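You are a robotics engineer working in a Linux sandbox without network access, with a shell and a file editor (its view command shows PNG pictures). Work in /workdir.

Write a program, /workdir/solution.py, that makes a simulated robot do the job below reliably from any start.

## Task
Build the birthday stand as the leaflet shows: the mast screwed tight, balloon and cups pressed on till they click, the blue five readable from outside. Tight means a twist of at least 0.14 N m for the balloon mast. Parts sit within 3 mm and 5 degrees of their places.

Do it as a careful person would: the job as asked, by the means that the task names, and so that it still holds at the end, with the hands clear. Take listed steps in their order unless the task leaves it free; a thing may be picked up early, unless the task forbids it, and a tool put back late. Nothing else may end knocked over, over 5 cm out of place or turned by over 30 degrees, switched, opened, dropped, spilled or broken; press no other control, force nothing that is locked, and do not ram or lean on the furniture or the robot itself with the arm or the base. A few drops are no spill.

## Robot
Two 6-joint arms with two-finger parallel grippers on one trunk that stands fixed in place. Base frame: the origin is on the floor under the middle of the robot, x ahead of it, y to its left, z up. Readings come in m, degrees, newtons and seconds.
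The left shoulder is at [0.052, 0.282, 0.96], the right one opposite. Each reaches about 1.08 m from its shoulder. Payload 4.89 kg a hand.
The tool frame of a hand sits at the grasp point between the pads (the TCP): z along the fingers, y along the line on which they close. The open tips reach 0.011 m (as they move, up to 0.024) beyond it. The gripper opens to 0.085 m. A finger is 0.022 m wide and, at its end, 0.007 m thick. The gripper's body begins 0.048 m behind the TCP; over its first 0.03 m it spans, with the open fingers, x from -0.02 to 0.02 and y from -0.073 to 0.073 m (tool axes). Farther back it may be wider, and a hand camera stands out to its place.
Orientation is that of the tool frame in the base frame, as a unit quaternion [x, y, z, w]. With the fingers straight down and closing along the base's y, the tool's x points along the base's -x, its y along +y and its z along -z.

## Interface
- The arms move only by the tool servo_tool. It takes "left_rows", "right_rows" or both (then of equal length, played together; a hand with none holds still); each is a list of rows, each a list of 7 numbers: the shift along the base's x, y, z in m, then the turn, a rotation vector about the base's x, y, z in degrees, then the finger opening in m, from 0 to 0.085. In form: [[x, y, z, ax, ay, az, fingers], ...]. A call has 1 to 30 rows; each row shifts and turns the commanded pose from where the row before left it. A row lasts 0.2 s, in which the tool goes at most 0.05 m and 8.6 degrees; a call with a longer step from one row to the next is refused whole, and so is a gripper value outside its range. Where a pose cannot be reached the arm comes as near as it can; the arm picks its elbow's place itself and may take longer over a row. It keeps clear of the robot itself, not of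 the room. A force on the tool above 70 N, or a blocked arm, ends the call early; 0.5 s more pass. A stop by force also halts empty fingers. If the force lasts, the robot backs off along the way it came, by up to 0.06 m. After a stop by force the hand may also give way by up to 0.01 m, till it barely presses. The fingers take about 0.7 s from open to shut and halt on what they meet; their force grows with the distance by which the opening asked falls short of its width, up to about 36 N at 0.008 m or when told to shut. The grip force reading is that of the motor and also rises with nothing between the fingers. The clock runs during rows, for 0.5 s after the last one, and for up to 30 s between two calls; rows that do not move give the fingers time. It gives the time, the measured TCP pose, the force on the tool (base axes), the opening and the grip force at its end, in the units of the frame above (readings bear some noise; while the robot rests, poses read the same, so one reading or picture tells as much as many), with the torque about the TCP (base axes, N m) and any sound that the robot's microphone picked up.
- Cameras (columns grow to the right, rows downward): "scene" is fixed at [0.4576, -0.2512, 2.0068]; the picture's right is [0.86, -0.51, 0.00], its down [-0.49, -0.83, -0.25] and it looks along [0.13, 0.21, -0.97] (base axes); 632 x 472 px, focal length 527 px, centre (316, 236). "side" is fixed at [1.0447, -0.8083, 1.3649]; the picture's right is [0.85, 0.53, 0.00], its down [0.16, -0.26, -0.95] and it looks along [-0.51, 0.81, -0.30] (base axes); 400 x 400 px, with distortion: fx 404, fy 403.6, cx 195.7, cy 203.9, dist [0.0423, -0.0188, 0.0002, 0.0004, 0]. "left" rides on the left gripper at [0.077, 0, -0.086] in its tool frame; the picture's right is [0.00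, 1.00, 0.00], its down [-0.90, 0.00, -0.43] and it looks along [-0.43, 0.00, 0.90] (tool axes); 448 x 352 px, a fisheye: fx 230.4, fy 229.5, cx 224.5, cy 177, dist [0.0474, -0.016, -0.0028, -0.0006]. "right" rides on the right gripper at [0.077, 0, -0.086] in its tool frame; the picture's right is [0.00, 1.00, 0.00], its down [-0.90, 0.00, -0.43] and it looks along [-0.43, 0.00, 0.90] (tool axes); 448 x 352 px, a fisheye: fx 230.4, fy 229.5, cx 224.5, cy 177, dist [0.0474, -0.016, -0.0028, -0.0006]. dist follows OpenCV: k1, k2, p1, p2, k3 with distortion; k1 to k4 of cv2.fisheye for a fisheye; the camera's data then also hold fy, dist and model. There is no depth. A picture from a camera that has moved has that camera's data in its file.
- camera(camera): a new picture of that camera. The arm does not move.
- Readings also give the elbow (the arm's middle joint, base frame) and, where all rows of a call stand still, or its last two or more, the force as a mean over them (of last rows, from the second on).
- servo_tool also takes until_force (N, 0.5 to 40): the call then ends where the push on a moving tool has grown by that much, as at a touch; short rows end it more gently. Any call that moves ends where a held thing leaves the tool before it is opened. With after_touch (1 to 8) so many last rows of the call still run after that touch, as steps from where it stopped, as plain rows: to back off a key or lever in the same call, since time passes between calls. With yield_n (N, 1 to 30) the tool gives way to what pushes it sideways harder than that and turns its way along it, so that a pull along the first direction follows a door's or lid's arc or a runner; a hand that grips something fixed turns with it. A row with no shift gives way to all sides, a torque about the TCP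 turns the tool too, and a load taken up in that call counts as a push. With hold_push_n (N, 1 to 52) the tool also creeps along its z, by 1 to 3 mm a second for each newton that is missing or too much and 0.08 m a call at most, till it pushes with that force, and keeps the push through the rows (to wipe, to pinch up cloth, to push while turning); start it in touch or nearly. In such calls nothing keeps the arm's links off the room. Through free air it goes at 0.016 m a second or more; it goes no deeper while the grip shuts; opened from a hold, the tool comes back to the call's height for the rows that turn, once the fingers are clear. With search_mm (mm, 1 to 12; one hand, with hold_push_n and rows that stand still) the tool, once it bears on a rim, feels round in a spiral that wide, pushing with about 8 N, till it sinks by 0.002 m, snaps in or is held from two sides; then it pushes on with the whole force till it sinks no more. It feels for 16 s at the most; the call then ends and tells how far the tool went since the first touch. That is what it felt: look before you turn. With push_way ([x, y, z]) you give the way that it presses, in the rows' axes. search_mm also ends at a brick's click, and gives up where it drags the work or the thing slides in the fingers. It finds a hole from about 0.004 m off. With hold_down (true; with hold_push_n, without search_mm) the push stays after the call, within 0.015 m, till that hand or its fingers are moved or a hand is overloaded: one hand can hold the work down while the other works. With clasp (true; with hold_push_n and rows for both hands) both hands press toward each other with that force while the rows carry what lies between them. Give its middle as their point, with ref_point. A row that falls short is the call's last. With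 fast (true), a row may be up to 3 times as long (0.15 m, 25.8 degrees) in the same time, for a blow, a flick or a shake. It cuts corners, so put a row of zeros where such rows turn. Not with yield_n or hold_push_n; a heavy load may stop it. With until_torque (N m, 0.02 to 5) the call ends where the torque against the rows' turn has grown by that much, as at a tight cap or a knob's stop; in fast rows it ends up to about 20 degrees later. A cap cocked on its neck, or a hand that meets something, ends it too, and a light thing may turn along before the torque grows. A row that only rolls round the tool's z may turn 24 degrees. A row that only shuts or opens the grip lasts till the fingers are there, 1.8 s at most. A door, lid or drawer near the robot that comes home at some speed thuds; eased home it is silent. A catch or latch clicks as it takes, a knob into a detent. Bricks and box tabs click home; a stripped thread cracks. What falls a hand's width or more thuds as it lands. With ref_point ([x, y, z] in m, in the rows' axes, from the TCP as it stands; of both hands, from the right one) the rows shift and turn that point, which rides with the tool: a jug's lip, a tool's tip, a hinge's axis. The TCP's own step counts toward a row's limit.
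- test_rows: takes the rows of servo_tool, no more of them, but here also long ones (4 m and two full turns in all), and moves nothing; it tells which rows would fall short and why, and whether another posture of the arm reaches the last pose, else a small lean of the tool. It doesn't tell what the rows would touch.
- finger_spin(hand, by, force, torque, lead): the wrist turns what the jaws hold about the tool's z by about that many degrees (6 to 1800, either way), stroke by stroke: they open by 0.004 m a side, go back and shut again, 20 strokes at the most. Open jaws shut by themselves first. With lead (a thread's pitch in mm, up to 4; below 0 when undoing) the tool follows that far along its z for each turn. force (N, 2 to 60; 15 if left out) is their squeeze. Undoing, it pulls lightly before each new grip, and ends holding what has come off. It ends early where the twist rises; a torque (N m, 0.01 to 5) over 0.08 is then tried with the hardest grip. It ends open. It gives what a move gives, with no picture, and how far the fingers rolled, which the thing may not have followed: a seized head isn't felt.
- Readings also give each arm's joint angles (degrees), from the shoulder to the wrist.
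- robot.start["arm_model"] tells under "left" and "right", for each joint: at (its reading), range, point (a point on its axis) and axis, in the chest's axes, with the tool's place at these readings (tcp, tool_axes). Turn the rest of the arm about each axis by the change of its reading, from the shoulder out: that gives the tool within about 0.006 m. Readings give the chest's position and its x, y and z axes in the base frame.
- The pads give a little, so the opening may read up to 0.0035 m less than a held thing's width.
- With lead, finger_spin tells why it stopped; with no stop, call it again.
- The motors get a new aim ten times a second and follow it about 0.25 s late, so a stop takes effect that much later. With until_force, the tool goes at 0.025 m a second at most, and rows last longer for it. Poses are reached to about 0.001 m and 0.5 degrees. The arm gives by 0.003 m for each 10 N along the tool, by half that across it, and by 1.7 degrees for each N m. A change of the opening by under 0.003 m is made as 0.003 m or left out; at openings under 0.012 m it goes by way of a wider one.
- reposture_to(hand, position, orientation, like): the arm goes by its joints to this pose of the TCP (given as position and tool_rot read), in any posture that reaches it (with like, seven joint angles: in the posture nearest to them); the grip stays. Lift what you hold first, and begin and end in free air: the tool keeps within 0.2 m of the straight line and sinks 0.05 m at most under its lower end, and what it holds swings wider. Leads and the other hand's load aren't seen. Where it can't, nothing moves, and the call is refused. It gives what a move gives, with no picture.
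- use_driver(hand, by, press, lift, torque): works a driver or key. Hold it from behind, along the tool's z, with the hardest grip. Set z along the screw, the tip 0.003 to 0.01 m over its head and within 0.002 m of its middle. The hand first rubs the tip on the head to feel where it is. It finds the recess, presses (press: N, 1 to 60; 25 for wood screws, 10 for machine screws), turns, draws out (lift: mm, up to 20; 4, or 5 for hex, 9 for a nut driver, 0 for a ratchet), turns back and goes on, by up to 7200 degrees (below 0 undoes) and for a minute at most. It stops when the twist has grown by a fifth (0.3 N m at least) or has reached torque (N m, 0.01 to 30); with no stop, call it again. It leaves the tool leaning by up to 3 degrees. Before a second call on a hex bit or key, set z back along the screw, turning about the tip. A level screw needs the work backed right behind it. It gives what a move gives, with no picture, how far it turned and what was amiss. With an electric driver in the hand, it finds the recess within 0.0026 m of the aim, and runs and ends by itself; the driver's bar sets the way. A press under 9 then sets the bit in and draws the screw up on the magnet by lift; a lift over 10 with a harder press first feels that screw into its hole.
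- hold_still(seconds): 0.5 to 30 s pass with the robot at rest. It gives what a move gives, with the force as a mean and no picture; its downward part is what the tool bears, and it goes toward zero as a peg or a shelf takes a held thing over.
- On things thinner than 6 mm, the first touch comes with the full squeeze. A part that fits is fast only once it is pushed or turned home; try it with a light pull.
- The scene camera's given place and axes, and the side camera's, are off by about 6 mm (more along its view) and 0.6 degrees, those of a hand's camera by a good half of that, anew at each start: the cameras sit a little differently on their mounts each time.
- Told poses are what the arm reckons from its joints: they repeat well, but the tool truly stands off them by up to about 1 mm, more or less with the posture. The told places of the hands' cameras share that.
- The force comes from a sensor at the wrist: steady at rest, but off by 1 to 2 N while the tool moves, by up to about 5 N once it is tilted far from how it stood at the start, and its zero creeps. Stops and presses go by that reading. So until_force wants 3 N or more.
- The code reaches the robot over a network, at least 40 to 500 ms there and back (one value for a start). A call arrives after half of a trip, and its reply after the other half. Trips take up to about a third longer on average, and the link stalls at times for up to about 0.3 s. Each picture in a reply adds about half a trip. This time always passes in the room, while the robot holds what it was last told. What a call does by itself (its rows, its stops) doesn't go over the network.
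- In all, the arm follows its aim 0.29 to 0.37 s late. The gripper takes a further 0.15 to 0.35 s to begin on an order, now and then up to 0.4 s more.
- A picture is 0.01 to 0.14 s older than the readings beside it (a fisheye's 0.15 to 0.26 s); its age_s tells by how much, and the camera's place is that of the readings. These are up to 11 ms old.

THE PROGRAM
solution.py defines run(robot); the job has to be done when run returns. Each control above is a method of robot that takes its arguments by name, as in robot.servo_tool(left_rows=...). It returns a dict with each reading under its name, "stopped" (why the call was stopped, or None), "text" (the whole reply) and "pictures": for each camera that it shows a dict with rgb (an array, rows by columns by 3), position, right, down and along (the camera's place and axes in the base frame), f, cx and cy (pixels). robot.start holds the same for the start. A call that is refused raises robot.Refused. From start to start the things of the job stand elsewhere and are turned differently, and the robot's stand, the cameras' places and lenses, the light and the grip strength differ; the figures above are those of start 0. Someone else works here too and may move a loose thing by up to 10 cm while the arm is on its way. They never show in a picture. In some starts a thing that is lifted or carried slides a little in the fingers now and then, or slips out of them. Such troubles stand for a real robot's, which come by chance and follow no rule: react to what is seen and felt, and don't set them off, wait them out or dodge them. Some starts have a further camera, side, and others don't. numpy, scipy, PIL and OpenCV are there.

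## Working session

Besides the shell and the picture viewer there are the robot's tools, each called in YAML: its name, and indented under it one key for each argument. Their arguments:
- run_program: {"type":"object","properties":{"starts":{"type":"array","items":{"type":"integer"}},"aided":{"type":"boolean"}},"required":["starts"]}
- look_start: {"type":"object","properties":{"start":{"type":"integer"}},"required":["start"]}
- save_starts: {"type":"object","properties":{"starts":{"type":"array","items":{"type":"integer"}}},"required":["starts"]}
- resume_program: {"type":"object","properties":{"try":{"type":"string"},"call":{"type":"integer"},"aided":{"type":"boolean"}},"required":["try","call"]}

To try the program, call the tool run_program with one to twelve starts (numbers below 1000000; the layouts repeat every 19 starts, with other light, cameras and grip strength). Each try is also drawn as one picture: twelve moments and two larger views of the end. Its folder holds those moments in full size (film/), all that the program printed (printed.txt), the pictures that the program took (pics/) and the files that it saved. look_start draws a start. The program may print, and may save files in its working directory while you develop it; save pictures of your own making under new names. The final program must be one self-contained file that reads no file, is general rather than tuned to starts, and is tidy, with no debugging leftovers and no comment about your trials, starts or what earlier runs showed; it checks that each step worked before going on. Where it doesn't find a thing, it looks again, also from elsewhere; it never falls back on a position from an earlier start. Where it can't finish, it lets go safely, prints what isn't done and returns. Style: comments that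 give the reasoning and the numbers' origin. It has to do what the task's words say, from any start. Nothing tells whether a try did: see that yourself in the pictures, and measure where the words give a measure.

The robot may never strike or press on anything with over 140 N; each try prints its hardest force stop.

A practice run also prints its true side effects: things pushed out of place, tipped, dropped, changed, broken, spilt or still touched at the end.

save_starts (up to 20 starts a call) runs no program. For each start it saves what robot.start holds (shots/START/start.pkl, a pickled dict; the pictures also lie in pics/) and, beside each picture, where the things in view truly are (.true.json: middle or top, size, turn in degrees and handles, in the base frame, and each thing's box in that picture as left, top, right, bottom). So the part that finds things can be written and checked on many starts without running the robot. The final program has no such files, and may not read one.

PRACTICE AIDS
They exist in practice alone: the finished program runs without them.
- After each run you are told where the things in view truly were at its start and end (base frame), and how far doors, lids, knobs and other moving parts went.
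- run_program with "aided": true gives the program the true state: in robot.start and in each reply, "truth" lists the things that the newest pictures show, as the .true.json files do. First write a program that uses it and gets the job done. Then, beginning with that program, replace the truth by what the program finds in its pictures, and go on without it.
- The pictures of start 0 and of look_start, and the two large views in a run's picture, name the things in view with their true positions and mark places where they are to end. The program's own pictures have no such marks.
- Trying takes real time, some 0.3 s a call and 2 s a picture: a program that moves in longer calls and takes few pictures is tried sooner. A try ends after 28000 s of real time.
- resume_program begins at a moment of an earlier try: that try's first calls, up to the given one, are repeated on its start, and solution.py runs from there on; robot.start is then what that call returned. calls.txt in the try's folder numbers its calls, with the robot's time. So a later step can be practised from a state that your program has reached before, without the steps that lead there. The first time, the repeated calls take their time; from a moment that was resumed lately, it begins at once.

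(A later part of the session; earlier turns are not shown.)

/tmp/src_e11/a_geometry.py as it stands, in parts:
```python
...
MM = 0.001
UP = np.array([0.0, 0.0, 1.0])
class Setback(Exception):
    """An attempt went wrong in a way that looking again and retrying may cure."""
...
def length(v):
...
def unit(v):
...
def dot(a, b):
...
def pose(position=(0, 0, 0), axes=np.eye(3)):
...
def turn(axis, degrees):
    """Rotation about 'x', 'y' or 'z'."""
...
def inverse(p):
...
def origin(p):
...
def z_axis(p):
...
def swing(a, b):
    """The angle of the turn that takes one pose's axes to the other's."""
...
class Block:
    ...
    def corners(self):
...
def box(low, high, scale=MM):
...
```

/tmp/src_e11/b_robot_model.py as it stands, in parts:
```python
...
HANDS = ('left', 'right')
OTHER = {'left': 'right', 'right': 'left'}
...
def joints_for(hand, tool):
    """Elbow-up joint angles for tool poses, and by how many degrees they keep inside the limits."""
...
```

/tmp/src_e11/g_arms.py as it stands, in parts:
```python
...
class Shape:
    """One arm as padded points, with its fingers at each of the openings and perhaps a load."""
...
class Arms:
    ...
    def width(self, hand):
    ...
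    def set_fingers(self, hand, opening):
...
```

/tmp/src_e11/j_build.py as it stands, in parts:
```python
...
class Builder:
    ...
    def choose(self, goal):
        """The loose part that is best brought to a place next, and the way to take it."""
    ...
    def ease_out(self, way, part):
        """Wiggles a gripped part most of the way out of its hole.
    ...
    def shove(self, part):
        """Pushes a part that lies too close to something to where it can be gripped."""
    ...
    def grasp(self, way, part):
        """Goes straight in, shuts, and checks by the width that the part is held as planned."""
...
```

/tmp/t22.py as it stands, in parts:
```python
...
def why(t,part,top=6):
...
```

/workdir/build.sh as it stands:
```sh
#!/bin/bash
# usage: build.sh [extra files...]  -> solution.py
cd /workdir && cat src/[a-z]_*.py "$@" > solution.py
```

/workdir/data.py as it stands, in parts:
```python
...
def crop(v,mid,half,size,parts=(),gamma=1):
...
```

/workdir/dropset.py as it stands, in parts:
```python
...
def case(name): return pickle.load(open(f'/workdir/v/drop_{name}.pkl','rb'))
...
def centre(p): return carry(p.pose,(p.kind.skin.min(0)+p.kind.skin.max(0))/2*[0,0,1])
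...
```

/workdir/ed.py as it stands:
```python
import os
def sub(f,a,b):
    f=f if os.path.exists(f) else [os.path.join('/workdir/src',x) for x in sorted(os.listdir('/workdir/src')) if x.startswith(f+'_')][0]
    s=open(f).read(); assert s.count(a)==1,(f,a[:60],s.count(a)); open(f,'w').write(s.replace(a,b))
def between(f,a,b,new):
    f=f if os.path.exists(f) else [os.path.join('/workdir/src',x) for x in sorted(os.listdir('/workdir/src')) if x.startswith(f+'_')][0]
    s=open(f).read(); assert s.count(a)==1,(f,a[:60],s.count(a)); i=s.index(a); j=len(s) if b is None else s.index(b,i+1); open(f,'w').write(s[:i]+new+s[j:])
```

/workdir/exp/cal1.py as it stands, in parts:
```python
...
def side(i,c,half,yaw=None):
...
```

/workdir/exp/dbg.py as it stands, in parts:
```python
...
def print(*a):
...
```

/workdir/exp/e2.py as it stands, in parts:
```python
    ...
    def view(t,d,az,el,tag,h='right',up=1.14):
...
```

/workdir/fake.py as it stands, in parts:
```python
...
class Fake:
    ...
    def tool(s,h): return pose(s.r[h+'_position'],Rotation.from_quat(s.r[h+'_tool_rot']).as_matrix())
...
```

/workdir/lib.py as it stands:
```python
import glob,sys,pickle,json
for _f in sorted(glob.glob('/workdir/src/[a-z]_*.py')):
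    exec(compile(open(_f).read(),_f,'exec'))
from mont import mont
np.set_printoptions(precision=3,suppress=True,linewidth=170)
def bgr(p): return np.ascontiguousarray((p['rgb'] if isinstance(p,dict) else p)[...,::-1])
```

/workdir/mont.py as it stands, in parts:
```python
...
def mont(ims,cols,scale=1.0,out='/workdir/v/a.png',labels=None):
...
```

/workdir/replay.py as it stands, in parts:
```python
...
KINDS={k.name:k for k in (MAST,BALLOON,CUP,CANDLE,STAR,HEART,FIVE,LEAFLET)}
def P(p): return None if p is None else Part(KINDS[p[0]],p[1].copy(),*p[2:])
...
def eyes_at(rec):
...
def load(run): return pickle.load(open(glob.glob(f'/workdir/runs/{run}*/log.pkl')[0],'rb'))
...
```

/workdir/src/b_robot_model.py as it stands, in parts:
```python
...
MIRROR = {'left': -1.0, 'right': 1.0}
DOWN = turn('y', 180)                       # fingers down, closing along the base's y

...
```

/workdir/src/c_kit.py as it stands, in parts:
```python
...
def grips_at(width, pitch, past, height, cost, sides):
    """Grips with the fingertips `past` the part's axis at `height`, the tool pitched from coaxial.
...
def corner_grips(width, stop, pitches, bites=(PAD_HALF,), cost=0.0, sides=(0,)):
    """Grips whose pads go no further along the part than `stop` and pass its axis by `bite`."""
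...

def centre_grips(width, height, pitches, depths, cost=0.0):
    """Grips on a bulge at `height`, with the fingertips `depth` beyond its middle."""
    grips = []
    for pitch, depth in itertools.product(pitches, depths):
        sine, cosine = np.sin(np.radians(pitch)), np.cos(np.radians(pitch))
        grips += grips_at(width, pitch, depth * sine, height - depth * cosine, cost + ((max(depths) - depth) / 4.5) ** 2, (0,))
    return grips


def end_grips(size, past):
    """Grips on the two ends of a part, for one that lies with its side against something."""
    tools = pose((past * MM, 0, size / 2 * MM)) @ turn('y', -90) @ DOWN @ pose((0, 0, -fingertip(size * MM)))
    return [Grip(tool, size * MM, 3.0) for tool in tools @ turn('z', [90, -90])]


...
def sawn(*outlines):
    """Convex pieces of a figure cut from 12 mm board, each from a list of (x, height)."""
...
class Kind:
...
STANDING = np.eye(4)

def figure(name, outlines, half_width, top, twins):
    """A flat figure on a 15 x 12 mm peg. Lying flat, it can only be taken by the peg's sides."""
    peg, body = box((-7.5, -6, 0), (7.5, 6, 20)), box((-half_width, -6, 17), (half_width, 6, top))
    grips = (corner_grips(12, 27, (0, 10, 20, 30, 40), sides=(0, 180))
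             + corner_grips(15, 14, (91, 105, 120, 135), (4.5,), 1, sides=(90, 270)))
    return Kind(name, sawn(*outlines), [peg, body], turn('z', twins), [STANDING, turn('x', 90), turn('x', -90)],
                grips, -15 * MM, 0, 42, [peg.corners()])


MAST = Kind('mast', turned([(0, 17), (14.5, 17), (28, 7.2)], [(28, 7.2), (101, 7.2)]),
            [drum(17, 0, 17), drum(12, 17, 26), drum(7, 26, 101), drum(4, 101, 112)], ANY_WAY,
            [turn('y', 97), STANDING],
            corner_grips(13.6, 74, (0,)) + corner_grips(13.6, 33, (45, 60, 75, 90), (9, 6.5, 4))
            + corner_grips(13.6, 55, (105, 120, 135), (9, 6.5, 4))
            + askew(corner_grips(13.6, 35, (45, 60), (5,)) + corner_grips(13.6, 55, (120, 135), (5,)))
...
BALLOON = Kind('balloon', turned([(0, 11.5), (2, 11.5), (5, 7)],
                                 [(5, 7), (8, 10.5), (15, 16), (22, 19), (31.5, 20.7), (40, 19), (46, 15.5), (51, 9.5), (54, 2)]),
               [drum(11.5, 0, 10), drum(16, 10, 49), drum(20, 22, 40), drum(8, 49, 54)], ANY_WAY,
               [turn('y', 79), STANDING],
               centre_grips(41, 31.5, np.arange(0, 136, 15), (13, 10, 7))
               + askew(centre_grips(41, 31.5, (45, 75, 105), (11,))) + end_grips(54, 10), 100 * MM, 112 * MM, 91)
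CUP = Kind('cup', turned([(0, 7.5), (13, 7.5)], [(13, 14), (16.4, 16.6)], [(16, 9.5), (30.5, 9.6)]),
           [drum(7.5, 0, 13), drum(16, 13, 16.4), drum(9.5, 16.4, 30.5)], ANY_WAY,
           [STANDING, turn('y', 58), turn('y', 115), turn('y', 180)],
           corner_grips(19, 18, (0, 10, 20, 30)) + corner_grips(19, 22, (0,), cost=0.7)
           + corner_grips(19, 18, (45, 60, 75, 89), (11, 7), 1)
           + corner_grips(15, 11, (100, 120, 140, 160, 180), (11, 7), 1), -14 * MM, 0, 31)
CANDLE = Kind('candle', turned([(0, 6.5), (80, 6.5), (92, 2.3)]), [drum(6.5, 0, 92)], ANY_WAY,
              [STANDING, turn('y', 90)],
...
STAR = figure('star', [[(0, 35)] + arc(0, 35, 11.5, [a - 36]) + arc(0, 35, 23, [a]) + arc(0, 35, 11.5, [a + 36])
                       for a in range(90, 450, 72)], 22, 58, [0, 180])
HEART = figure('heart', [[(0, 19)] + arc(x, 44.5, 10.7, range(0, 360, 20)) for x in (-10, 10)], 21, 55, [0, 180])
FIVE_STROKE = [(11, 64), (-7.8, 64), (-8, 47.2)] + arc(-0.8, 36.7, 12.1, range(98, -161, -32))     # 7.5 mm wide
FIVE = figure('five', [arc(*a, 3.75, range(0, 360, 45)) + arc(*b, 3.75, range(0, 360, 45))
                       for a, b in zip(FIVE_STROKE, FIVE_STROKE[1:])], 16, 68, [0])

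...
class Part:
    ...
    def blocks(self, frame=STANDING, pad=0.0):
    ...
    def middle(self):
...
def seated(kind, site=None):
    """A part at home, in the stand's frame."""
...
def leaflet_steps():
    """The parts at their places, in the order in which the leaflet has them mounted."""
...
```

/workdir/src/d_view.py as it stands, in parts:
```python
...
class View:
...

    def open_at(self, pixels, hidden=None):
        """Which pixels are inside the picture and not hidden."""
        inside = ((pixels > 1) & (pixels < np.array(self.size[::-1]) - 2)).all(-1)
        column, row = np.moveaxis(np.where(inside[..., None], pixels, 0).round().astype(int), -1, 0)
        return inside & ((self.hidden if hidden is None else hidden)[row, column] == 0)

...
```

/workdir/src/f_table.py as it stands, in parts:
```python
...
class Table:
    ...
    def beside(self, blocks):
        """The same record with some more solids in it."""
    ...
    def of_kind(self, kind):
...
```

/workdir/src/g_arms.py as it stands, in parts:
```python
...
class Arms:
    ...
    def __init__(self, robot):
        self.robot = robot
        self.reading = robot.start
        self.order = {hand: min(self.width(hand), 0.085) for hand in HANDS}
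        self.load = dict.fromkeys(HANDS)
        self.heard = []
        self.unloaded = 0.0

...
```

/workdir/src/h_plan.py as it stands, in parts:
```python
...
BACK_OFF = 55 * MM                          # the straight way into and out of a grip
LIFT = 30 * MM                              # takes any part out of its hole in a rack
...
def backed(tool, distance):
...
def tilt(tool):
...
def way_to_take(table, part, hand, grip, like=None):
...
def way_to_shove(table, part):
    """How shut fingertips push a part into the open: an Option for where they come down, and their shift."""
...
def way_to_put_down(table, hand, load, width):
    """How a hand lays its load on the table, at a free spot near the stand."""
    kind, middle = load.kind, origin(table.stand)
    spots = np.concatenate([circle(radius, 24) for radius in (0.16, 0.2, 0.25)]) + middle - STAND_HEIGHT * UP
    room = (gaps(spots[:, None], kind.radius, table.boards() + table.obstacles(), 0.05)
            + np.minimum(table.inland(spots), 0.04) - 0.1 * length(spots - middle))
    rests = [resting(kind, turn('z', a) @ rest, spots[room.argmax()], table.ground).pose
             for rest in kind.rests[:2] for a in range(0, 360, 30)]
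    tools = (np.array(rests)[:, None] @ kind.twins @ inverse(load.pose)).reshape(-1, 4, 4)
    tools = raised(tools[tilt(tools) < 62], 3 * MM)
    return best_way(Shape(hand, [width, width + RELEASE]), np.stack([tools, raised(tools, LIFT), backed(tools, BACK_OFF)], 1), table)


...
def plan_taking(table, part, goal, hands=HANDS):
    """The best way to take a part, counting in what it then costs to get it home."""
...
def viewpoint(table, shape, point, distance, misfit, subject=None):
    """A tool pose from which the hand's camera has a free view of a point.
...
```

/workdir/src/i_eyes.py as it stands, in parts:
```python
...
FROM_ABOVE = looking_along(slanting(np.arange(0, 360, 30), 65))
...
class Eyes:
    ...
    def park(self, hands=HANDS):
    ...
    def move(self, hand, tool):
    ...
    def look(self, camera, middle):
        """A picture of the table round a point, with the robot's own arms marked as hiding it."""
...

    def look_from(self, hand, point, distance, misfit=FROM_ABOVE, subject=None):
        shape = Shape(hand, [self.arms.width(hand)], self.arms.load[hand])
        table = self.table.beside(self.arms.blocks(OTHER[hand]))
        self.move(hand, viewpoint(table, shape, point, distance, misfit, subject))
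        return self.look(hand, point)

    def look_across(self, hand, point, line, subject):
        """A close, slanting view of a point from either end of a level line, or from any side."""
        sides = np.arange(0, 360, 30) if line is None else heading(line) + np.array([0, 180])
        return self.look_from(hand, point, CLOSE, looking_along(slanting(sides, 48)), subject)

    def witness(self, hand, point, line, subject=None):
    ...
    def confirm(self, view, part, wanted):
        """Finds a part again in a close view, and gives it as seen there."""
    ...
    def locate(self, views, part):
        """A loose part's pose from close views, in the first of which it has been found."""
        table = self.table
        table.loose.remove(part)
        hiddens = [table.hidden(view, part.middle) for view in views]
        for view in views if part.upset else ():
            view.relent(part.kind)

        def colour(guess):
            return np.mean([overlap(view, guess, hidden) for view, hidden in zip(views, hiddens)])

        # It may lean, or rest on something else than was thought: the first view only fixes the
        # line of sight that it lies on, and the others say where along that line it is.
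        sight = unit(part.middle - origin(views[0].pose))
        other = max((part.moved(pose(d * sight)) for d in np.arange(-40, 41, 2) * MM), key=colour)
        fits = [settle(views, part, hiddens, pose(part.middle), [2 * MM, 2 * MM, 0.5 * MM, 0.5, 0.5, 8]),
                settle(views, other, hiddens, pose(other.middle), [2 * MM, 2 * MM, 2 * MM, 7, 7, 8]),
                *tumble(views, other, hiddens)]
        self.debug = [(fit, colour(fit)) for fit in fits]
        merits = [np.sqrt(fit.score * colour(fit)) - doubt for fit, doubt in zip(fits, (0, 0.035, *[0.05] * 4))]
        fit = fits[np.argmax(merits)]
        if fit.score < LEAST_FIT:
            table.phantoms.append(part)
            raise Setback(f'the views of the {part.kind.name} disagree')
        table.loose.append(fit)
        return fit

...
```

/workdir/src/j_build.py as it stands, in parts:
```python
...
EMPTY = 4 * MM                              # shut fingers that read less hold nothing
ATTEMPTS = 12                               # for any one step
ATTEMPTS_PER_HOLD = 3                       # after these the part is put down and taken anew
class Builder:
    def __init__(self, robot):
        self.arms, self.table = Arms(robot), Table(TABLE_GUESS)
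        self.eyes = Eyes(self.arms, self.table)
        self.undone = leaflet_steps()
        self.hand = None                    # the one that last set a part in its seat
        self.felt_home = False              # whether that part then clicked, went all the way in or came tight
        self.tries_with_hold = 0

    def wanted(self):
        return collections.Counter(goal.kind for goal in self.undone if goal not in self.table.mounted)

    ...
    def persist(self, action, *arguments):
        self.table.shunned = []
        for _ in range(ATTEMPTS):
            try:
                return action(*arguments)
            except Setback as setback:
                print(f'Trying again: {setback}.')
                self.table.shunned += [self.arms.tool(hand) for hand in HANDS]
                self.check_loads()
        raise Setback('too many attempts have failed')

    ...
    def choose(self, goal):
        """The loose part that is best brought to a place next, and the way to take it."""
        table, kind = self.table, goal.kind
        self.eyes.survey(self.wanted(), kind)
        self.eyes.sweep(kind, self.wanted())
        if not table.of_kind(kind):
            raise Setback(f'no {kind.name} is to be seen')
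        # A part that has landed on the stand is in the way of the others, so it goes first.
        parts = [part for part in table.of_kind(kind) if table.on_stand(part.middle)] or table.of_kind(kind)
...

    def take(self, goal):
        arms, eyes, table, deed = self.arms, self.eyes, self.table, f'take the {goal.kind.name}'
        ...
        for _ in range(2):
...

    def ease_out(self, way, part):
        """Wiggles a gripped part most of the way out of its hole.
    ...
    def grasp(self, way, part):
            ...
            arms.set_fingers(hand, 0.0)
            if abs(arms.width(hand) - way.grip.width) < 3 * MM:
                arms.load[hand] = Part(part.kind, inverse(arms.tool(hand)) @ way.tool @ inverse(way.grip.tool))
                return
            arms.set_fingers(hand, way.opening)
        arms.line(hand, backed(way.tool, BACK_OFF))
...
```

```bash
cd /workdir && cat dropset.py replay.py; cat /tmp/t22.py; cat /tmp/t23.py; nproc; ls runs | tail -30
```

```text
from replay import *
INDEX=pickle.load(open('/workdir/v/drops.pkl','rb'))
def case(name): return pickle.load(open(f'/workdir/v/drop_{name}.pkl','rb'))
def vw(rec):
    v=eyes_at(rec).look(*rec['args'][:2]); v.truth=rec['truth']; return v
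def select(argv):
    return [n for n,k,t in INDEX if not argv or n in argv or k in argv or ('odd' in argv and t not in (0,97,79))]
ALL=collections.Counter(g.kind for g in leaflet_steps())
def centre(p): return carry(p.pose,(p.kind.skin.min(0)+p.kind.skin.max(0))/2*[0,0,1])
def err(p,t): return length(centre(p)-t['centre'])*1000, float(angle(z_axis(p.pose),UP))
from data import *
KINDS={k.name:k for k in (MAST,BALLOON,CUP,CANDLE,STAR,HEART,FIVE,LEAFLET)}
def P(p): return None if p is None else Part(KINDS[p[0]],p[1].copy(),*p[2:])
class Stub:
    Refused=Exception
    def __init__(s,reading,pic=None): s.start=reading; s.pic=pic
    def camera(s,camera): return dict(pictures={camera:s.pic})
    def servo_tool(s,**k): return dict(s.start,stopped=None)
def eyes_at(rec):
    st=rec['state']; a=Arms(Stub(st['reading'],rec.get('pic'))); t=Table(st['level']); t.stand=st['stand']; t.leaflet=P(st['leaflet'])
    t.racks={RACKS[i]:Part(RACKS[i],p) for i,p in st['racks'].items()}; t.loose=[P(p) for p in st['loose']]; t.mounted=[P(p) for p in st['mounted']]
    t.emptied=st.get('emptied',[]); a.load={h:P(p) for h,p in st['load'].items()}; e=Eyes(a,t); e.trim=dict(st['trim']); return e
def load(run): return pickle.load(open(glob.glob(f'/workdir/runs/{run}*/log.pkl')[0],'rb'))
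def view_of(L,i):
    v=eyes_at(L[i]).look(*L[i]['args'][:2]); v.truth=L[i]['truth']; return v
def args_of(L,rec,e):
    def dec(x):
        if isinstance(x,list): return [dec(y) for y in x]
        if isinstance(x,tuple) and x[0]=='view': return view_of(L,x[1])
        if isinstance(x,tuple) and x[0]=='part':
            p=P(x[1]); return next((q for q in e.table.loose+e.table.mounted if q.kind is p.kind and np.allclose(q.pose,p.pose)),p)
        return collections.Counter(g.kind for g in leaflet_steps())-collections.Counter(g.kind for g in e.table.mounted) if x is None else x
    return [dec(x) for x in rec['args']]
def panel(v,part,size=300,name=None,grow=1.4):
    half=grow*part.kind.radius*v.scale(part.middle); a=crop(v,part.middle,half,size,[part])
    import copy; w=copy.copy(v); w.rgb=evid(v,[name or part.kind.name])[...,::-1].astype(np.float32); return [a,crop(w,part.middle,half,size,[part])]
def truth_err(v,part):
    c=[t for t in v.truth if NAMES.get(t['name'])==part.kind.name]
    if not c: return None
    mid=carry(part.pose,(part.kind.skin.min(0)+part.kind.skin.max(0))/2*[0,0,1]); t=min(c,key=lambda t:length(np.array(t['centre'])-mid))
    return (mid-t['centre'])*1000,float(angle(z_axis(part.pose),UP))-t['tilt'],(float(heading(part.pose[:3,0]))-t['yaw']+180)%360-180
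"""why no grip: t22.py RUN confirmcall -> the best few grips by clearance"""
import sys,time; sys.path[:0]=['/workdir']
from replay import *
def why(t,part,top=6):
  res=[]; tt=t.without(part)
  for hand in HANDS:
    for g in part.kind.grips:
      tools=part.pose@part.kind.twins@g.approach; tools=tools[tilt(tools)<62]
      if g.skew and part.pose[2,2]>.5: continue
      for tool in tools:
        ways=np.array([backed(tool,d) for d in np.linspace(0,BACK_OFF,4)]+[raised(tool,LIFT)])
        if strain(hand,ways).max()<np.inf:
          sh=Shape(hand,[g.width,g.width+0.01+32*MM*np.tan(np.radians(abs(g.skew)))]); P_,pads=sh.at(joints_for(hand,ways)[0])
          tb=((P_[...,2]-pads).min()-t.level)*1000; ob=gaps(P_,pads,tt.obstacles()).min()*1000; bo=gaps(P_,pads,tt.boards()).min()*1000
          res.append((min(ob,tb,bo),hand,g.width*1000,angle(z_axis(g.tool),-UP),g.skew,carry(g.tool,(0,0,fingertip(g.width)))[2]*1000,tilt(tool),tb,ob,bo,gaps(P_,pads,tt.leaflet.blocks(pad=.006)).min()*1000))
  seen=set()
  for x in sorted(res)[::-1]:
    if x[2:5] not in seen and len(seen)<top: seen.add(x[2:5]); print('  %.1f %s w%.0f pitch %.0f skew %d h %.0f tilt %.0f table %.1f obst %.1f boards %.1f leaf %.1f'%x)
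if __name__=='__main__':
  ims=[]
  for arg in sys.argv[1:]:
    run,n=arg.split(':'); L=load(run); r=[r for r in L if r['what']=='confirm' and r['n']==int(n)][0]
    e=eyes_at(r); a=args_of(L,r,e); part=e.confirm(*a); t=e.table; print(arg,part.kind.name,part.middle,z_axis(part.pose)); why(t,part)
    ims.append(crop(a[0],part.middle,110,380,[part,t.leaflet]))
  mont(ims,4,1)
import sys,time; sys.path[:0]=['/workdir']
from replay import *
for arg in sys.argv[1:]:
  run,n=arg.split(':'); L=load(run); r=[r for r in L if r['what']=='confirm' and r['n']==int(n)][0]
  e=eyes_at(r); a=args_of(L,r,e); part=e.confirm(*a); t=e.table; t.leeway=0.003
  goal=[g for g in leaflet_steps() if g.kind is part.kind][0]
  t0=time.time(); w=plan_taking(t,part,goal); print(part.kind.name,w.cost,w.hand,w.grip and (w.grip.width,w.grip.skew),round(time.time()-t0,1),end=' | ')
  t0=time.time(); w,s=way_to_shove(t,part); print('shove',w.cost,w.hand,s,round(time.time()-t0,1))
2
018_start0
018_start5
019_start20
019_start21
019_start22
019_start23
019_start24
019_start25
020_start21
021_start20
021_start22
021_start23
021_start24
021_start25
021_start26
022_start23
023_start23
024_start23
025_start25
025_start27
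025_start28
025_start29
026_start30
026_start31
026_start32
026_start33
026_start34
026_start35
026_start36
026_start37
```

```bash
cd /workdir && cp -r src /tmp/src_e15 && cat > /tmp/e16.py <<'EOF'
import sys; sys.path[:0]=['/workdir']
from ed import *
sub('i',"""        merits = [np.sqrt(fit.score * colour(fit)) - doubt for fit, doubt in zip(fits, (0, 0.035, *[0.05] * 4))]
""","""        # A fit with more freedom has to be plainly better; the more so for a cup, whose glints mislead.
        doubt = 0.07 if part.kind is CUP and not part.upset else 0.035
        merits = [np.sqrt(fit.score * colour(fit)) - less for fit, less in zip(fits, (0, doubt, *[doubt + 0.015] * 4))]
""")
between('j',"    def take(self, goal):","    def ease_out(",'''    def plan(self, part, goal, hand):
        """The way to take a part, with the hand that is near it if that can be done."""
        def first_feasible():
            way = plan_taking(self.table, part, goal, [hand])
            return way if way.cost < np.inf else plan_taking(self.table, part, goal, [OTHER[hand]])

        way = first_feasible()
        if way.cost == np.inf:              # in a tight spot, squeezing in and pushing it out are tried by turns
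            self.table.leeway, self.squeezing = SQUEEZE, not self.squeezing
            way = first_feasible()
            if way.cost == np.inf or not self.squeezing:
                self.shove(part)
                raise Setback(f'the {part.kind.name} had to be pushed into the open')
        return way

    def approach(self, goal):
        """Measures a part from the side and from where the hand sets out to grip it; gives it and the way."""
        arms, eyes, table = self.arms, self.eyes, self.table
        part, way = self.choose(goal)
        hand, line = (way.hand, way.tool[:3, 1]) if way.cost < np.inf else (HANDS[int(part.middle[1] < 0)], None)
        views = [eyes.look_across(hand, part.middle, line, part)]
        part = eyes.confirm(views[0], part, self.wanted())
        if part.upset or plan_taking(table, part, goal).cost == np.inf:     # one view may mistake how it lies
            views.append(eyes.look_across(hand, part.middle, np.cross(UP, views[0].sight(part.middle)), part))
            part = eyes.locate(views, part)
        for _ in range(3):
            planned = self.plan(part, goal, hand)
            hand, line = planned.hand, planned.tool[:3, 1]
            # Between the pads the fingers centre the part, so what matters most is seen along their line.
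            if all(abs(dot(unit(view.sight(part.middle) * [1, 1, 0]), unit(line * [1, 1, 0]))) < 0.7 for view in views):
                views.append(eyes.look_across(hand, part.middle, line, part))
            eyes.park([OTHER[hand]])
            arms.set_fingers(hand, planned.opening)
            eyes.move(hand, backed(planned.tool, BACK_OFF))
            views.append(eyes.look(hand, part.middle))
            part = eyes.locate(views, part)
            way = way_to_take(table, part, hand, planned.grip, planned.tool)
            if way.cost < np.inf and swing(way.tool, planned.tool) < 25 and length(origin(way.tool - planned.tool)) < 0.02:
                return part, way
        raise Setback(f'no clear way to take the {part.kind.name}')

    def take(self, goal):
        arms, table = self.arms, self.table
        part, way = self.approach(goal)
        self.grasp(way, part)
        table.loose.remove(part)
        table.emptied.append(part.middle)
        table.leeway, self.squeezing, self.tries_with_hold = 0.0, False, 0
        if part.sunk:
            self.ease_out(way, part)
        upright = part.pose[2, 2] > 0.9     # then it may stand in a hole, and comes out along its axis
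        if not arms.line(way.hand, pose(LIFT * (z_axis(part.pose) if upright else UP)) @ way.tool, 8 * MM):
            raise Setback(f'lifting the {part.kind.name} was stopped: {arms.reading["stopped"]}')
        return way.hand

''')
sub('j',"""            if abs(arms.width(hand) - way.grip.width) < 3 * MM:
                arms.load[hand] = Part(part.kind, inverse(arms.tool(hand)) @ way.tool @ inverse(way.grip.tool))
                return
""","""            held, excess = inverse(arms.tool(hand)) @ way.tool @ inverse(way.grip.tool), arms.width(hand) - way.grip.width
            if part.kind is CUP:            # its ends look much alike, but differ in width
                other_end = sum(CUP_ENDS) - 2 * way.grip.width
                if abs(excess - other_end) < abs(excess):
                    held, excess = held @ CUP_REVERSED, excess - other_end
            if abs(excess) < 3 * MM:
                arms.load[hand] = Part(part.kind, held)
                return
""")
sub('c',"""CANDLE = Kind(""","""CUP_ENDS = 19 * MM, 15 * MM                 # widths of its tube and its peg
CUP_REVERSED = pose((0, 0, 29.4 * MM)) @ turn('x', 180)     # with the rim where it was
CANDLE = Kind(""")
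sub('j',"""ATTEMPTS = 12                               # for any one step""","""SQUEEZE = 3 * MM                            # room waived in a tight spot, about the error of a close view
ATTEMPTS = 20                               # for any one step""")
sub('j',"""        self.tries_with_hold = 0

    def wanted""","""        self.tries_with_hold = 0
        self.squeezing = False              # whether the last attempt in a tight spot was to squeeze in

    def wanted""")
sub('j',"""                self.table.shunned += [self.arms.tool(hand) for hand in HANDS]
""","""                self.table.shunned += [self.arms.tool(hand) for hand in HANDS]
                self.table.leeway = 0.0
""")
sub('j',"""        if not table.of_kind(kind):
            raise""","""        if not table.of_kind(kind):
            table.phantoms.clear()          # one of them may have been the part after all
            raise""")
sub('i',"""        \"\"\"A close, slanting view of a point from either end of a level line, or from any side.\"\"\"
""","""        \"\"\"A close, slanting view of a point from either end of a level line, or from any side.\"\"\"
        self.park([OTHER[hand]])
        self.arms.set_fingers(hand, 0.085)
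""")
sub('d',"""    def open_at(self""","""    def sight(self, point):
        return unit(point - origin(self.pose))

    def open_at(self""")
sub('i',"sight = unit(part.middle - origin(views[0].pose))","sight = views[0].sight(part.middle)")
EOF
python3 /tmp/e16.py && grep -n "look_across" src/*.py && cat fake.py | head -80; cat data.py | head -30
```

```text
src/i_eyes.py:48:    def look_across(self, hand, point, line, subject):
src/i_eyes.py:262:        view = self.look_across(hand, carry(home, goal.kind.middle), home[:3, 1], goal)
src/j_build.py:101:        views = [eyes.look_across(hand, part.middle, line, part)]
src/j_build.py:104:            views.append(eyes.look_across(hand, part.middle, np.cross(UP, views[0].sight(part.middle)), part))
src/j_build.py:111:                views.append(eyes.look_across(hand, part.middle, line, part))
"""Kinematic stand-in with flat-shaded pictures, for dry runs: python3 fake.py START"""
import sys,pickle,time
exec(compile(open('/workdir/solution.py').read(),'solution.py','exec'))
import json,glob
K={k.name:k for k in (MAST,BALLOON,CUP,CANDLE,STAR,HEART,FIVE)}
COL=dict(mast=(235,225,200),balloon=(130,60,150),cup=(215,160,30),candle=(215,120,90),star=(220,180,30),heart=(190,40,30),five=(50,90,170))
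class Fake:
    class Refused(Exception): pass
    def __init__(s,n):
        s.start=pickle.load(open(f'/workdir/shots/{n}/start.pkl','rb')); s.r=dict(s.start); s.t=0
        t=[t for f in glob.glob(f'/workdir/shots/{n}/pics/*.true.json') for t in json.load(open(f))['things'] if 'stand' in t['name']][0]
        s.stand=pose(np.r_[t['centre'][:2],0.996])@turn('z',t['yaw']); s.leaf=pickle.load(open(f'/tmp/leaf{n}.pkl','rb'))
        s.racks=[Part(RACKS[i],p) for i,p in pickle.load(open(f'/tmp/racks{n}.pkl','rb')).items()]
        s.parts=[Part(K[k],p) for k,p in pickle.load(open(f'/tmp/loose{n}.pkl','rb'))]; s.held={}; s.hook=lambda *a:None
    def tool(s,h): return pose(s.r[h+'_position'],Rotation.from_quat(s.r[h+'_tool_rot']).as_matrix())
    def camera(s,camera):
        p=dict(s.start['pictures'][camera])
        if camera!='scene':
            c=s.tool(camera)@HAND_CAMERA; p.update(position=origin(c),right=c[:3,0],down=c[:3,1],along=c[:3,2])
        v=View(p); im=np.zeros(v.size+(3,),np.uint8); im[:]=(190,145,90)
        def fill(pts,col):
            if ((pts-origin(v.pose))@z_axis(v.pose)>0.02).all(): cv2.fillConvexPoly(im,cv2.convexHull((v.project(pts)*16).astype(np.int32)),col,cv2.LINE_AA,4)
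        for r in s.racks: fill(r.pieces()[0],(120,75,50))
        fill(carry(s.stand,circle(0.115,60)),(160,120,72))
        for h in HOLES: fill(h.pieces(s.stand)[0],(60,40,25))
        L=s.leaf@turn('x',60); fill(carry(s.leaf,LEAFLET.pieces[0]),(235,225,205))
        for x in np.arange(-0.18,0.19,0.03):
            for y in np.arange(0.03,0.29,0.03): fill(carry(L,circle(0.004,6)+[x,y,0]),(40,40,40))
        for q in sorted(s.parts,key=lambda q:-length(q.middle-origin(v.pose))):
            for pc in q.pieces(): fill(pc,COL[q.kind.name])
        p['rgb']=im; return dict(pictures={camera:p})
    def floor(s,q):
        if q.pose[2,2]>0.9 and length((origin(q.pose)-origin(s.stand))[:2])<0.11: return 0.996+q.kind.seat
        return origin(q.pose)[2]-q.kind.lowest(q.pose)+0.969
    def finger_spin(s,hand,**k):
        s.held.pop(hand,0); s.r=dict(s.r,stopped='the twist at the wrist rose to the torque asked for'); s.r[hand+'_gripper_width']=0.0212; return s.r
    def servo_tool(s,**k):
        s.r=dict(s.r,stopped=None,heard='snap' if k.get('hold_push_n',0)>20 else '')
        for h in HANDS:
            for row in k.get(h+'_rows',[]):
                assert np.linalg.norm(row[:3])<=0.05 and np.linalg.norm(row[3:6])<=8.6 and 0<=row[6]<=0.085,row
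                s.r[h+'_position']=np.array(s.r[h+'_position'])+row[:3]
                s.r[h+'_tool_rot']=(Rotation.from_rotvec(row[3:6],degrees=True)*Rotation.from_quat(s.r[h+'_tool_rot'])).as_quat()
                s.r[h+'_joint angles']=list(joints_for(h,s.tool(h))[0]); s.t+=0.2; T=s.tool(h)
                if row[6]>0: s.held.pop(h,0)
                elif h not in s.held and s.r[h+'_gripper_width']>0:
                    for q in s.parts:
                        if min(b.distance(carry(T,[0,0,0.02])) for b in q.blocks())<0.004: s.held[h]=(q,inverse(T)@q.pose,min(q.kind.grips,key=lambda g:abs(angle(z_axis(g.tool),UP)-angle(z_axis(T),z_axis(q.pose)))).width)
                s.r[h+'_gripper_width']=s.held[h][2] if h in s.held else row[6]
                if h in s.held:
                    q=s.held[h][0]; q.pose=T@s.held[h][1]; d=s.floor(q)-origin(q.pose)[2]
                    if d>0 and 'until_force' in k: q.pose=pose(d*UP)@q.pose; s.r[h+'_position']=s.r[h+'_position']+d*UP; s.r['stopped']='force'; break
        s.t+=0.7; s.r['t']=s.t; s.hook(s,k)
        return s.r
if __name__=='__main__':
    import os; os.chdir('/tmp'); run(Fake(int(sys.argv[1])))
from lib import *
def start(n): return pickle.load(open(f'/workdir/shots/{n}/start.pkl','rb'))
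def things(n,cam=None):
    T={}
    for f in sorted(glob.glob(f'/workdir/shots/{n}/pics/*{cam or ""}.true.json')):
        for t in json.load(open(f))['things']: T[(t['name'],tuple(t['centre']))]=t
    return list(T.values())
NAMES={'birthday stand':'stand','birthday candle':'candle','wooden five':'five','wooden heart':'heart','wooden star':'star','candle cup':'cup','balloon mast':'mast','wooden balloon':'balloon'}
def standof(n):
    t=[t for t in things(n) if 'stand' in t['name']][0]
    return pose(np.r_[t['centre'][:2],0.996])@turn('z',t['yaw'])
def startview(n,cam='scene'):
    st=start(n); v=View(st['pictures'][cam])
    for h in HANDS:
        T=pose(st[h+'_position'],Rotation.from_quat(st[h+'_tool_rot']).as_matrix())
        v.cover([b.at(STANDING,0.008 if cam=='scene' else 0.003).corners() for b in arm_blocks(h,joints_for(h,T)[0],0.085)[(6 if cam==h else 0):]])
    return v
def evid(v,names):
    pal={'balloon':(255,0,200),'five':(255,120,0),'heart':(0,0,255),'candle':(200,170,255),'star':(0,255,0),'cup':(0,160,255),'mast':(255,255,255),'leaflet':(120,120,120),'rack':(40,70,130),'hole':(255,255,0),'mark':(255,255,255)}
    im=np.zeros(v.size+(3,),np.float32)
    for k in names: e=v.shown[k][...,None]; im=im*(1-e)+e*pal[k]
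    im[v.hidden>0]=im[v.hidden>0]*0.3+(0,50,0)
    return im.astype(np.uint8)
def drawpart(im,v,part,frame=STANDING,sc=1,col=(0,255,0),corner=(0,0),hidden=None):
    p,_=outline(v,part.pieces(frame),np.zeros(v.size,np.uint8) if hidden is None else hidden)
    for u in v.project(p):
        x,y=((u-corner+0.5)*sc-0.5).round().astype(int)
        if 0<=y<im.shape[0] and 0<=x<im.shape[1]: im[y,x]=col
def crop(v,mid,half,size,parts=(),gamma=1):
    c=np.round(v.project(mid)-half); sc=size/(2*half)
```

```bash
cd /workdir && cat > /tmp/e17.py <<'EOF'
import sys; sys.path[:0]=['/workdir']
from ed import *
sub('i',"""        self.park([OTHER[hand]])
        self.arms.set_fingers(hand, 0.085)
""","""        self.park([OTHER[hand]])
""")
sub('i',"""        self.arms.set_fingers(hand, 0.085)
        sights""","""        sights""")
between('i',"    def look_from(","    def look_across(",'''    def look_from(self, hand, point, distance, misfit=FROM_ABOVE, subject=None):
        arms = self.arms
        shape = Shape(hand, [arms.width(hand)] + ([] if arms.load[hand] else [WIDE_OPEN]), arms.load[hand])
        self.move(hand, viewpoint(self.table.beside(arms.blocks(OTHER[hand])), shape, point, distance, misfit, subject))
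        if not arms.load[hand] and arms.order[hand] < WIDE_OPEN:    # shut fingers hide the middle of the picture
            arms.set_fingers(hand, WIDE_OPEN)
        return self.look(hand, point)

''')
sub('b',"DOWN = turn('y', 180)  ","WIDE_OPEN = 85 * MM\nDOWN = turn('y', 180)  ")
sub('g',"min(self.width(hand), 0.085)","min(self.width(hand), WIDE_OPEN)")
EOF
python3 /tmp/e17.py && grep -n "0\.085" src/*.py; ./build.sh && cat > /tmp/t31.py <<'EOF'
"""plan feasibility on located drop poses"""
import sys,time; sys.path[:0]=['/workdir','/tmp']
from dropset import *
from multiprocessing import Pool
from t22 import why
def one(x):
    cv2.setNumThreads(1)
    name,loose=x; d=case(name); K=KINDS[d['kind']]; t=d['true']; e=eyes_at(d['after']); T=e.table; T.loose=[P(p) for p in loose]
    p=min(T.of_kind(K),key=lambda p:length(centre(p)-t['centre'])); goal=[g for g in leaflet_steps() if g.kind is K][0]
    if K is not MAST: T.mounted=[seated(MAST)]+([] if K is BALLOON else [seated(BALLOON)])
    t0=time.time(); w=plan_taking(T,p,goal); s=f"{name} {K.name} t{t['tilt']} z{t['centre'][2]*1000-970:.0f} y_up {p.pose[2,1]:.2f}: {w.cost:.1f}"
    if w.cost==np.inf:
        T.leeway=3*MM; w=plan_taking(T,p,goal); s+=f' leeway {w.cost:.1f}'
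        s+=f' shove {way_to_shove(T,p)[0].cost:.1f}'
    return s+f' [{time.time()-t0:.0f}s]',w.cost
if __name__=='__main__':
    X=[x for x in pickle.load(open('/tmp/located.pkl','rb')) if len(sys.argv)<2 or x[0] in sys.argv or case(x[0])['kind'] in sys.argv]
    R=Pool(2).map(one,X,1)
    for s,c in R:
        if c>13 or 'leeway' in s or len(sys.argv)>1: print(s)
    print(len(R),np.round([c for s,c in R]))
EOF
cat lib.py | head -20; time python3 /tmp/t31.py
```

```text
import glob,sys,pickle,json
for _f in sorted(glob.glob('/workdir/src/[a-z]_*.py')):
    exec(compile(open(_f).read(),_f,'exec'))
from mont import mont
np.set_printoptions(precision=3,suppress=True,linewidth=170)
def bgr(p): return np.ascontiguousarray((p['rgb'] if isinstance(p,dict) else p)[...,::-1])
30.206 cup t0 z15 y_up 0.00: 16.0 [2s]
30.244 cup t0 z41 y_up -0.00: 16.4 [3s]
30.328 heart t73 z41 y_up -0.05: inf leeway inf shove inf [12s]
30.445 candle t90 z24 y_up 0.00: inf leeway inf shove -3.8 [8s]
31.282 star t90 z6 y_up 1.00: inf leeway inf shove -5.6 [2s]
31.350 five t59 z24 y_up -0.80: inf leeway inf shove inf [5s]
33.238 cup t62 z14 y_up -0.89: 17.3 [3s]
33.361 five t90 z6 y_up 1.00: inf leeway inf shove inf [0s]
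34.353 heart t90 z6 y_up 1.00: inf leeway inf shove inf [6s]
34.389 five t59 z24 y_up 0.80: inf leeway inf shove inf [1s]
35.200 cup t38 z37 y_up 0.56: 17.1 [5s]
36.397 five t56 z24 y_up -0.83: inf leeway inf shove inf [6s]
37.382 five t90 z6 y_up -1.00: inf leeway inf shove 1.9 [3s]
37.422 candle t90 z7 y_up -0.00: inf leeway inf shove -0.1 [6s]
73 [ 2. 16. 16.  4. inf  4. inf  0. 10.  6.  0.  0. inf inf  6.  6.  6.  1.  0. 12.  2.  2.  0.  0.  7.  0.  3. 17.  2.  2. inf  6.  7.  0.  0.  0.  0.  9. inf inf  0.  0.
  0.  6.  2. 17.  0.  4.  9.  0.  0.  4.  7.  2.  0.  0.  3.  2. inf  1.  0.  0.  6.  5.  0.  0.  0.  7.  4. inf inf  0.  0.]
real	0m56.546s
user	1m47.107s
sys	0m0.491s
```

```bash
cd /workdir && cat > /tmp/t32.py <<'EOF'
import sys,time; sys.path[:0]=['/workdir','/tmp']
from dropset import *
from t22 import why
ims=[]
for name,loose in pickle.load(open('/tmp/located.pkl','rb')):
    if name in sys.argv:
        d=case(name); K=KINDS[d['kind']]; t=d['true']; e=eyes_at(d['after']); T=e.table; T.loose=[P(p) for p in loose]
        p=min(T.of_kind(K),key=lambda p:length(centre(p)-t['centre'])); print(name,K.name,p.middle,'z',z_axis(p.pose),'y',p.pose[:3,1],'r %.3f'%length((p.middle-origin(T.stand))[:2])); why(T,p,2)
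        ims+=[crop(w,p.middle,100,240,[p]) for w in map(vw,d['close'][:2])]
mont(ims,6,1)
EOF
python3 /tmp/t32.py 30.328 31.350 33.361 34.353 34.389 36.397 31.282 37.382 30.445
```

```text
30.328 heart [ 0.706 -0.019  1.014] z [0.738 0.615 0.277] y [ 0.65  -0.759 -0.048] r 0.090
30.445 candle [0.511 0.062 0.995] z [ 0.891 -0.455 -0.   ] y [0.455 0.891 0.   ] r 0.157
  1.0 right w13 pitch 45 skew 0 h 54 tilt 45 table 20.0 obst 1.6 boards 1.0 leaf 30.0
  -4.7 right w13 pitch 90 skew 0 h 23 tilt 15 table 15.6 obst -4.7 boards -3.4 leaf 30.0
31.282 star [ 0.811 -0.093  0.978] z [-0.498 -0.866  0.036] y [0.037 0.021 0.999] r 0.179
31.350 five [ 0.63  -0.088  0.999] z [0.715 0.469 0.519] y [ 0.211  0.564 -0.799] r 0.119
  -7.6 left w15 pitch 105 skew 0 h 3 tilt 50 table -7.6 obst 30.0 boards 22.0 leaf 30.0
  -8.0 left w15 pitch 91 skew 0 h 3 tilt 38 table -8.0 obst 30.0 boards 18.8 leaf 30.0
33.361 five [ 0.741 -0.1    0.977] z [-0.988  0.154  0.001] y [0.002 0.002 1.   ] r 0.146
  -7.9 right w15 pitch 91 skew 0 h 3 tilt 1 table 1.6 obst -7.9 boards 14.6 leaf 30.0
34.353 heart [ 0.704 -0.153  0.976] z [ 0.026 -1.     0.001] y [0.001 0.001 1.   ] r 0.145
  -9.7 left w15 pitch 91 skew 0 h 3 tilt 1 table 1.3 obst 15.2 boards -9.7 leaf 30.0
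  -10.9 right w15 pitch 105 skew 0 h 3 tilt 15 table 1.3 obst 30.0 boards -10.9 leaf 30.0
34.389 five [ 0.646 -0.163  1.   ] z [-0.649  0.555  0.52 ] y [ 0.155 -0.574  0.804] r 0.120
  -8.2 right w15 pitch 91 skew 0 h 3 tilt 37 table -6.5 obst -1.1 boards -8.2 leaf 30.0
  -12.0 right w15 pitch 105 skew 0 h 3 tilt 50 table -6.2 obst 2.3 boards -12.0 leaf 30.0
36.397 five [ 0.671 -0.142  0.999] z [-0.101  0.829  0.551] y [-0.136  0.537 -0.833] r 0.118
  -6.8 right w15 pitch 91 skew 0 h 3 tilt 35 table -5.1 obst -6.8 boards 5.5 leaf 30.0
  -10.7 right w15 pitch 105 skew 0 h 3 tilt 49 table -4.7 obst -10.7 boards -0.5 leaf 30.0
37.382 five [ 0.633 -0.429  0.976] z [-0.898 -0.439  0.019] y [-0.013 -0.016 -1.   ] r 0.275
  -7.2 right w15 pitch 91 skew 0 h 3 tilt 2 table 0.8 obst 30.0 boards -7.2 leaf 30.0
  -7.6 right w15 pitch 120 skew 0 h 4 tilt 31 table 0.9 obst 30.0 boards -7.6 leaf 30.0
```

View /workdir/v/a.png

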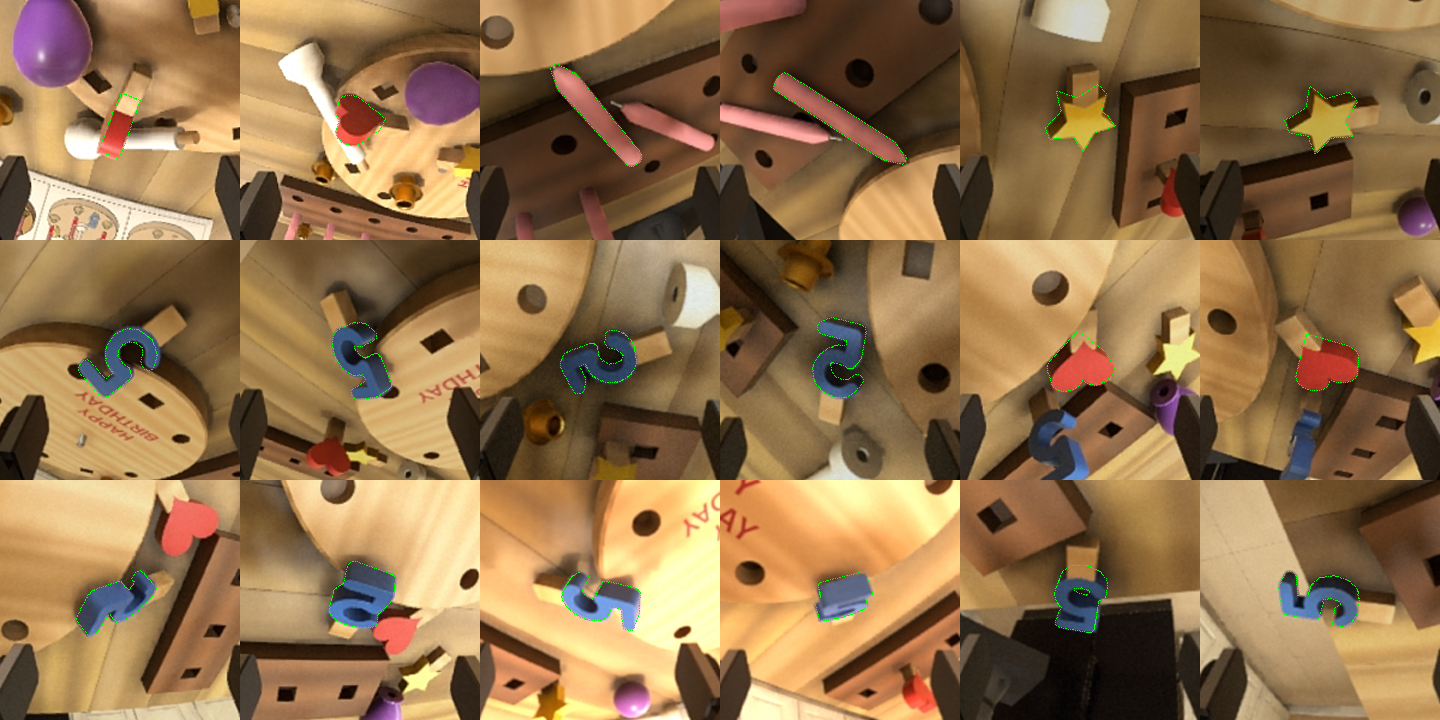

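```bash
cd /workdir && cat > /tmp/e18.py <<'EOF'
import sys; sys.path[:0]=['/workdir']
from ed import *
between('c',"def centre_grips(","def end_grips(",'''def centre_grips(width, height, pitches, depths, cost=0.0, sides=(0,)):
    """Grips on a bulge at `height`, with the fingertips `depth` beyond its middle."""
    grips = []
    for pitch, depth in itertools.product(pitches, depths):
        sine, cosine = np.sin(np.radians(pitch)), np.cos(np.radians(pitch))
        grips += grips_at(width, pitch, depth * sine, height - depth * cosine,
                          cost + ((max(depths) - depth) / 4.5) ** 2, sides)
    return grips


''')
between('c',"def figure(","MAST = Kind(",'''def figure(name, outlines, half_width, top, across, twins):
    """A flat figure on a 15 x 12 mm peg; `across` is the width and height of a grip on its two edges.

    It is placed with the pads on its faces. The other grips are for when it has fallen.
    """
    peg, body = box((-7.5, -6, 0), (7.5, 6, 20)), box((-half_width, -6, 17), (half_width, 6, top))
    grips = (corner_grips(12, 27, (0, 10, 20, 30, 40), sides=(0, 180))
             + corner_grips(12, 14, (91, 120, 150), (4.5,), 2, sides=(0, 180))
             + corner_grips(15, 14, (91, 105, 120, 135, 165), (4.5,), 1, sides=(90, 270))
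             + centre_grips(*across, (60, 90, 120), (4.5,), 3, sides=(90, 270)))
    return Kind(name, sawn(*outlines), [peg, body], turn('z', twins), [STANDING, turn('x', 90), turn('x', -90)],
                grips, -15 * MM, 0, 42, [peg.corners()])


''')
sub('c',"22, 58, [0, 180])","22, 58, (43, 42), [0, 180])")
sub('c',"21, 55, [0, 180])","21, 55, (41, 44.5), [0, 180])")
sub('c',"16, 68, [0])","16, 68, (26.5, 53), [0])")
sub('h',"kind.rests[:2]","kind.rests[:3]")
EOF
python3 /tmp/e18.py && python3 /tmp/t31.py star heart five; cat > /tmp/t33.py <<'EOF'
import sys,time; sys.path[:0]=['/workdir','/tmp']
from dropset import *
for name,loose in pickle.load(open('/tmp/located.pkl','rb')):
    if name in sys.argv:
        d=case(name); K=KINDS[d['kind']]; t=d['true']; e=eyes_at(d['after']); T=e.table; T.loose=[P(p) for p in loose]
        p=min(T.of_kind(K),key=lambda p:length(centre(p)-t['centre']))
        for g in K.grips:
            for tool in p.pose@K.twins@g.tool:
                if tilt(tool)<3 and g.width==.015: print([ (np.round(joints_for(h,backed(tool,dd))[0])) for h in ['right'] for dd in (0,.055)])
EOF
python3 /tmp/t33.py 31.282
```

```text
30.283 star t72 z43 y_up 0.01: 4.3 [0s]
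30.328 heart t73 z41 y_up -0.05: inf leeway inf shove inf [12s]
31.282 star t90 z6 y_up 1.00: inf leeway inf shove -5.6 [2s]
31.350 five t59 z24 y_up -0.80: 20.3 [0s]
32.274 star t90 z6 y_up -1.00: 12.1 [1s]
32.312 heart t0 z33 y_up -0.00: 1.7 [0s]
32.347 five t0 z34 y_up 0.00: 1.7 [0s]
33.283 star t0 z47 y_up -0.02: 1.7 [0s]
33.321 heart t0 z33 y_up 0.00: 2.3 [0s]
33.361 five t90 z6 y_up 1.00: inf leeway inf shove inf [0s]
34.311 star t90 z6 y_up -1.00: 8.9 [2s]
34.353 heart t90 z6 y_up 1.00: inf leeway inf shove inf [6s]
34.389 five t59 z24 y_up 0.80: 20.2 [0s]
35.311 heart t0 z46 y_up -0.00: 3.8 [0s]
35.348 five t90 z32 y_up 1.00: 9.0 [0s]
36.309 star t0 z29 y_up -0.00: 2.7 [0s]
36.359 heart t0 z33 y_up 0.00: 1.7 [0s]
36.397 five t56 z24 y_up -0.83: 19.6 [1s]
37.302 star t0 z34 y_up 0.00: 3.8 [0s]
37.382 five t90 z6 y_up -1.00: 19.6 [0s]
20 [ 4. inf inf 20. 12.  2.  2.  2.  2. inf  9. inf 20.  4.  9.  3.  2. 20.  4. 20.]
```

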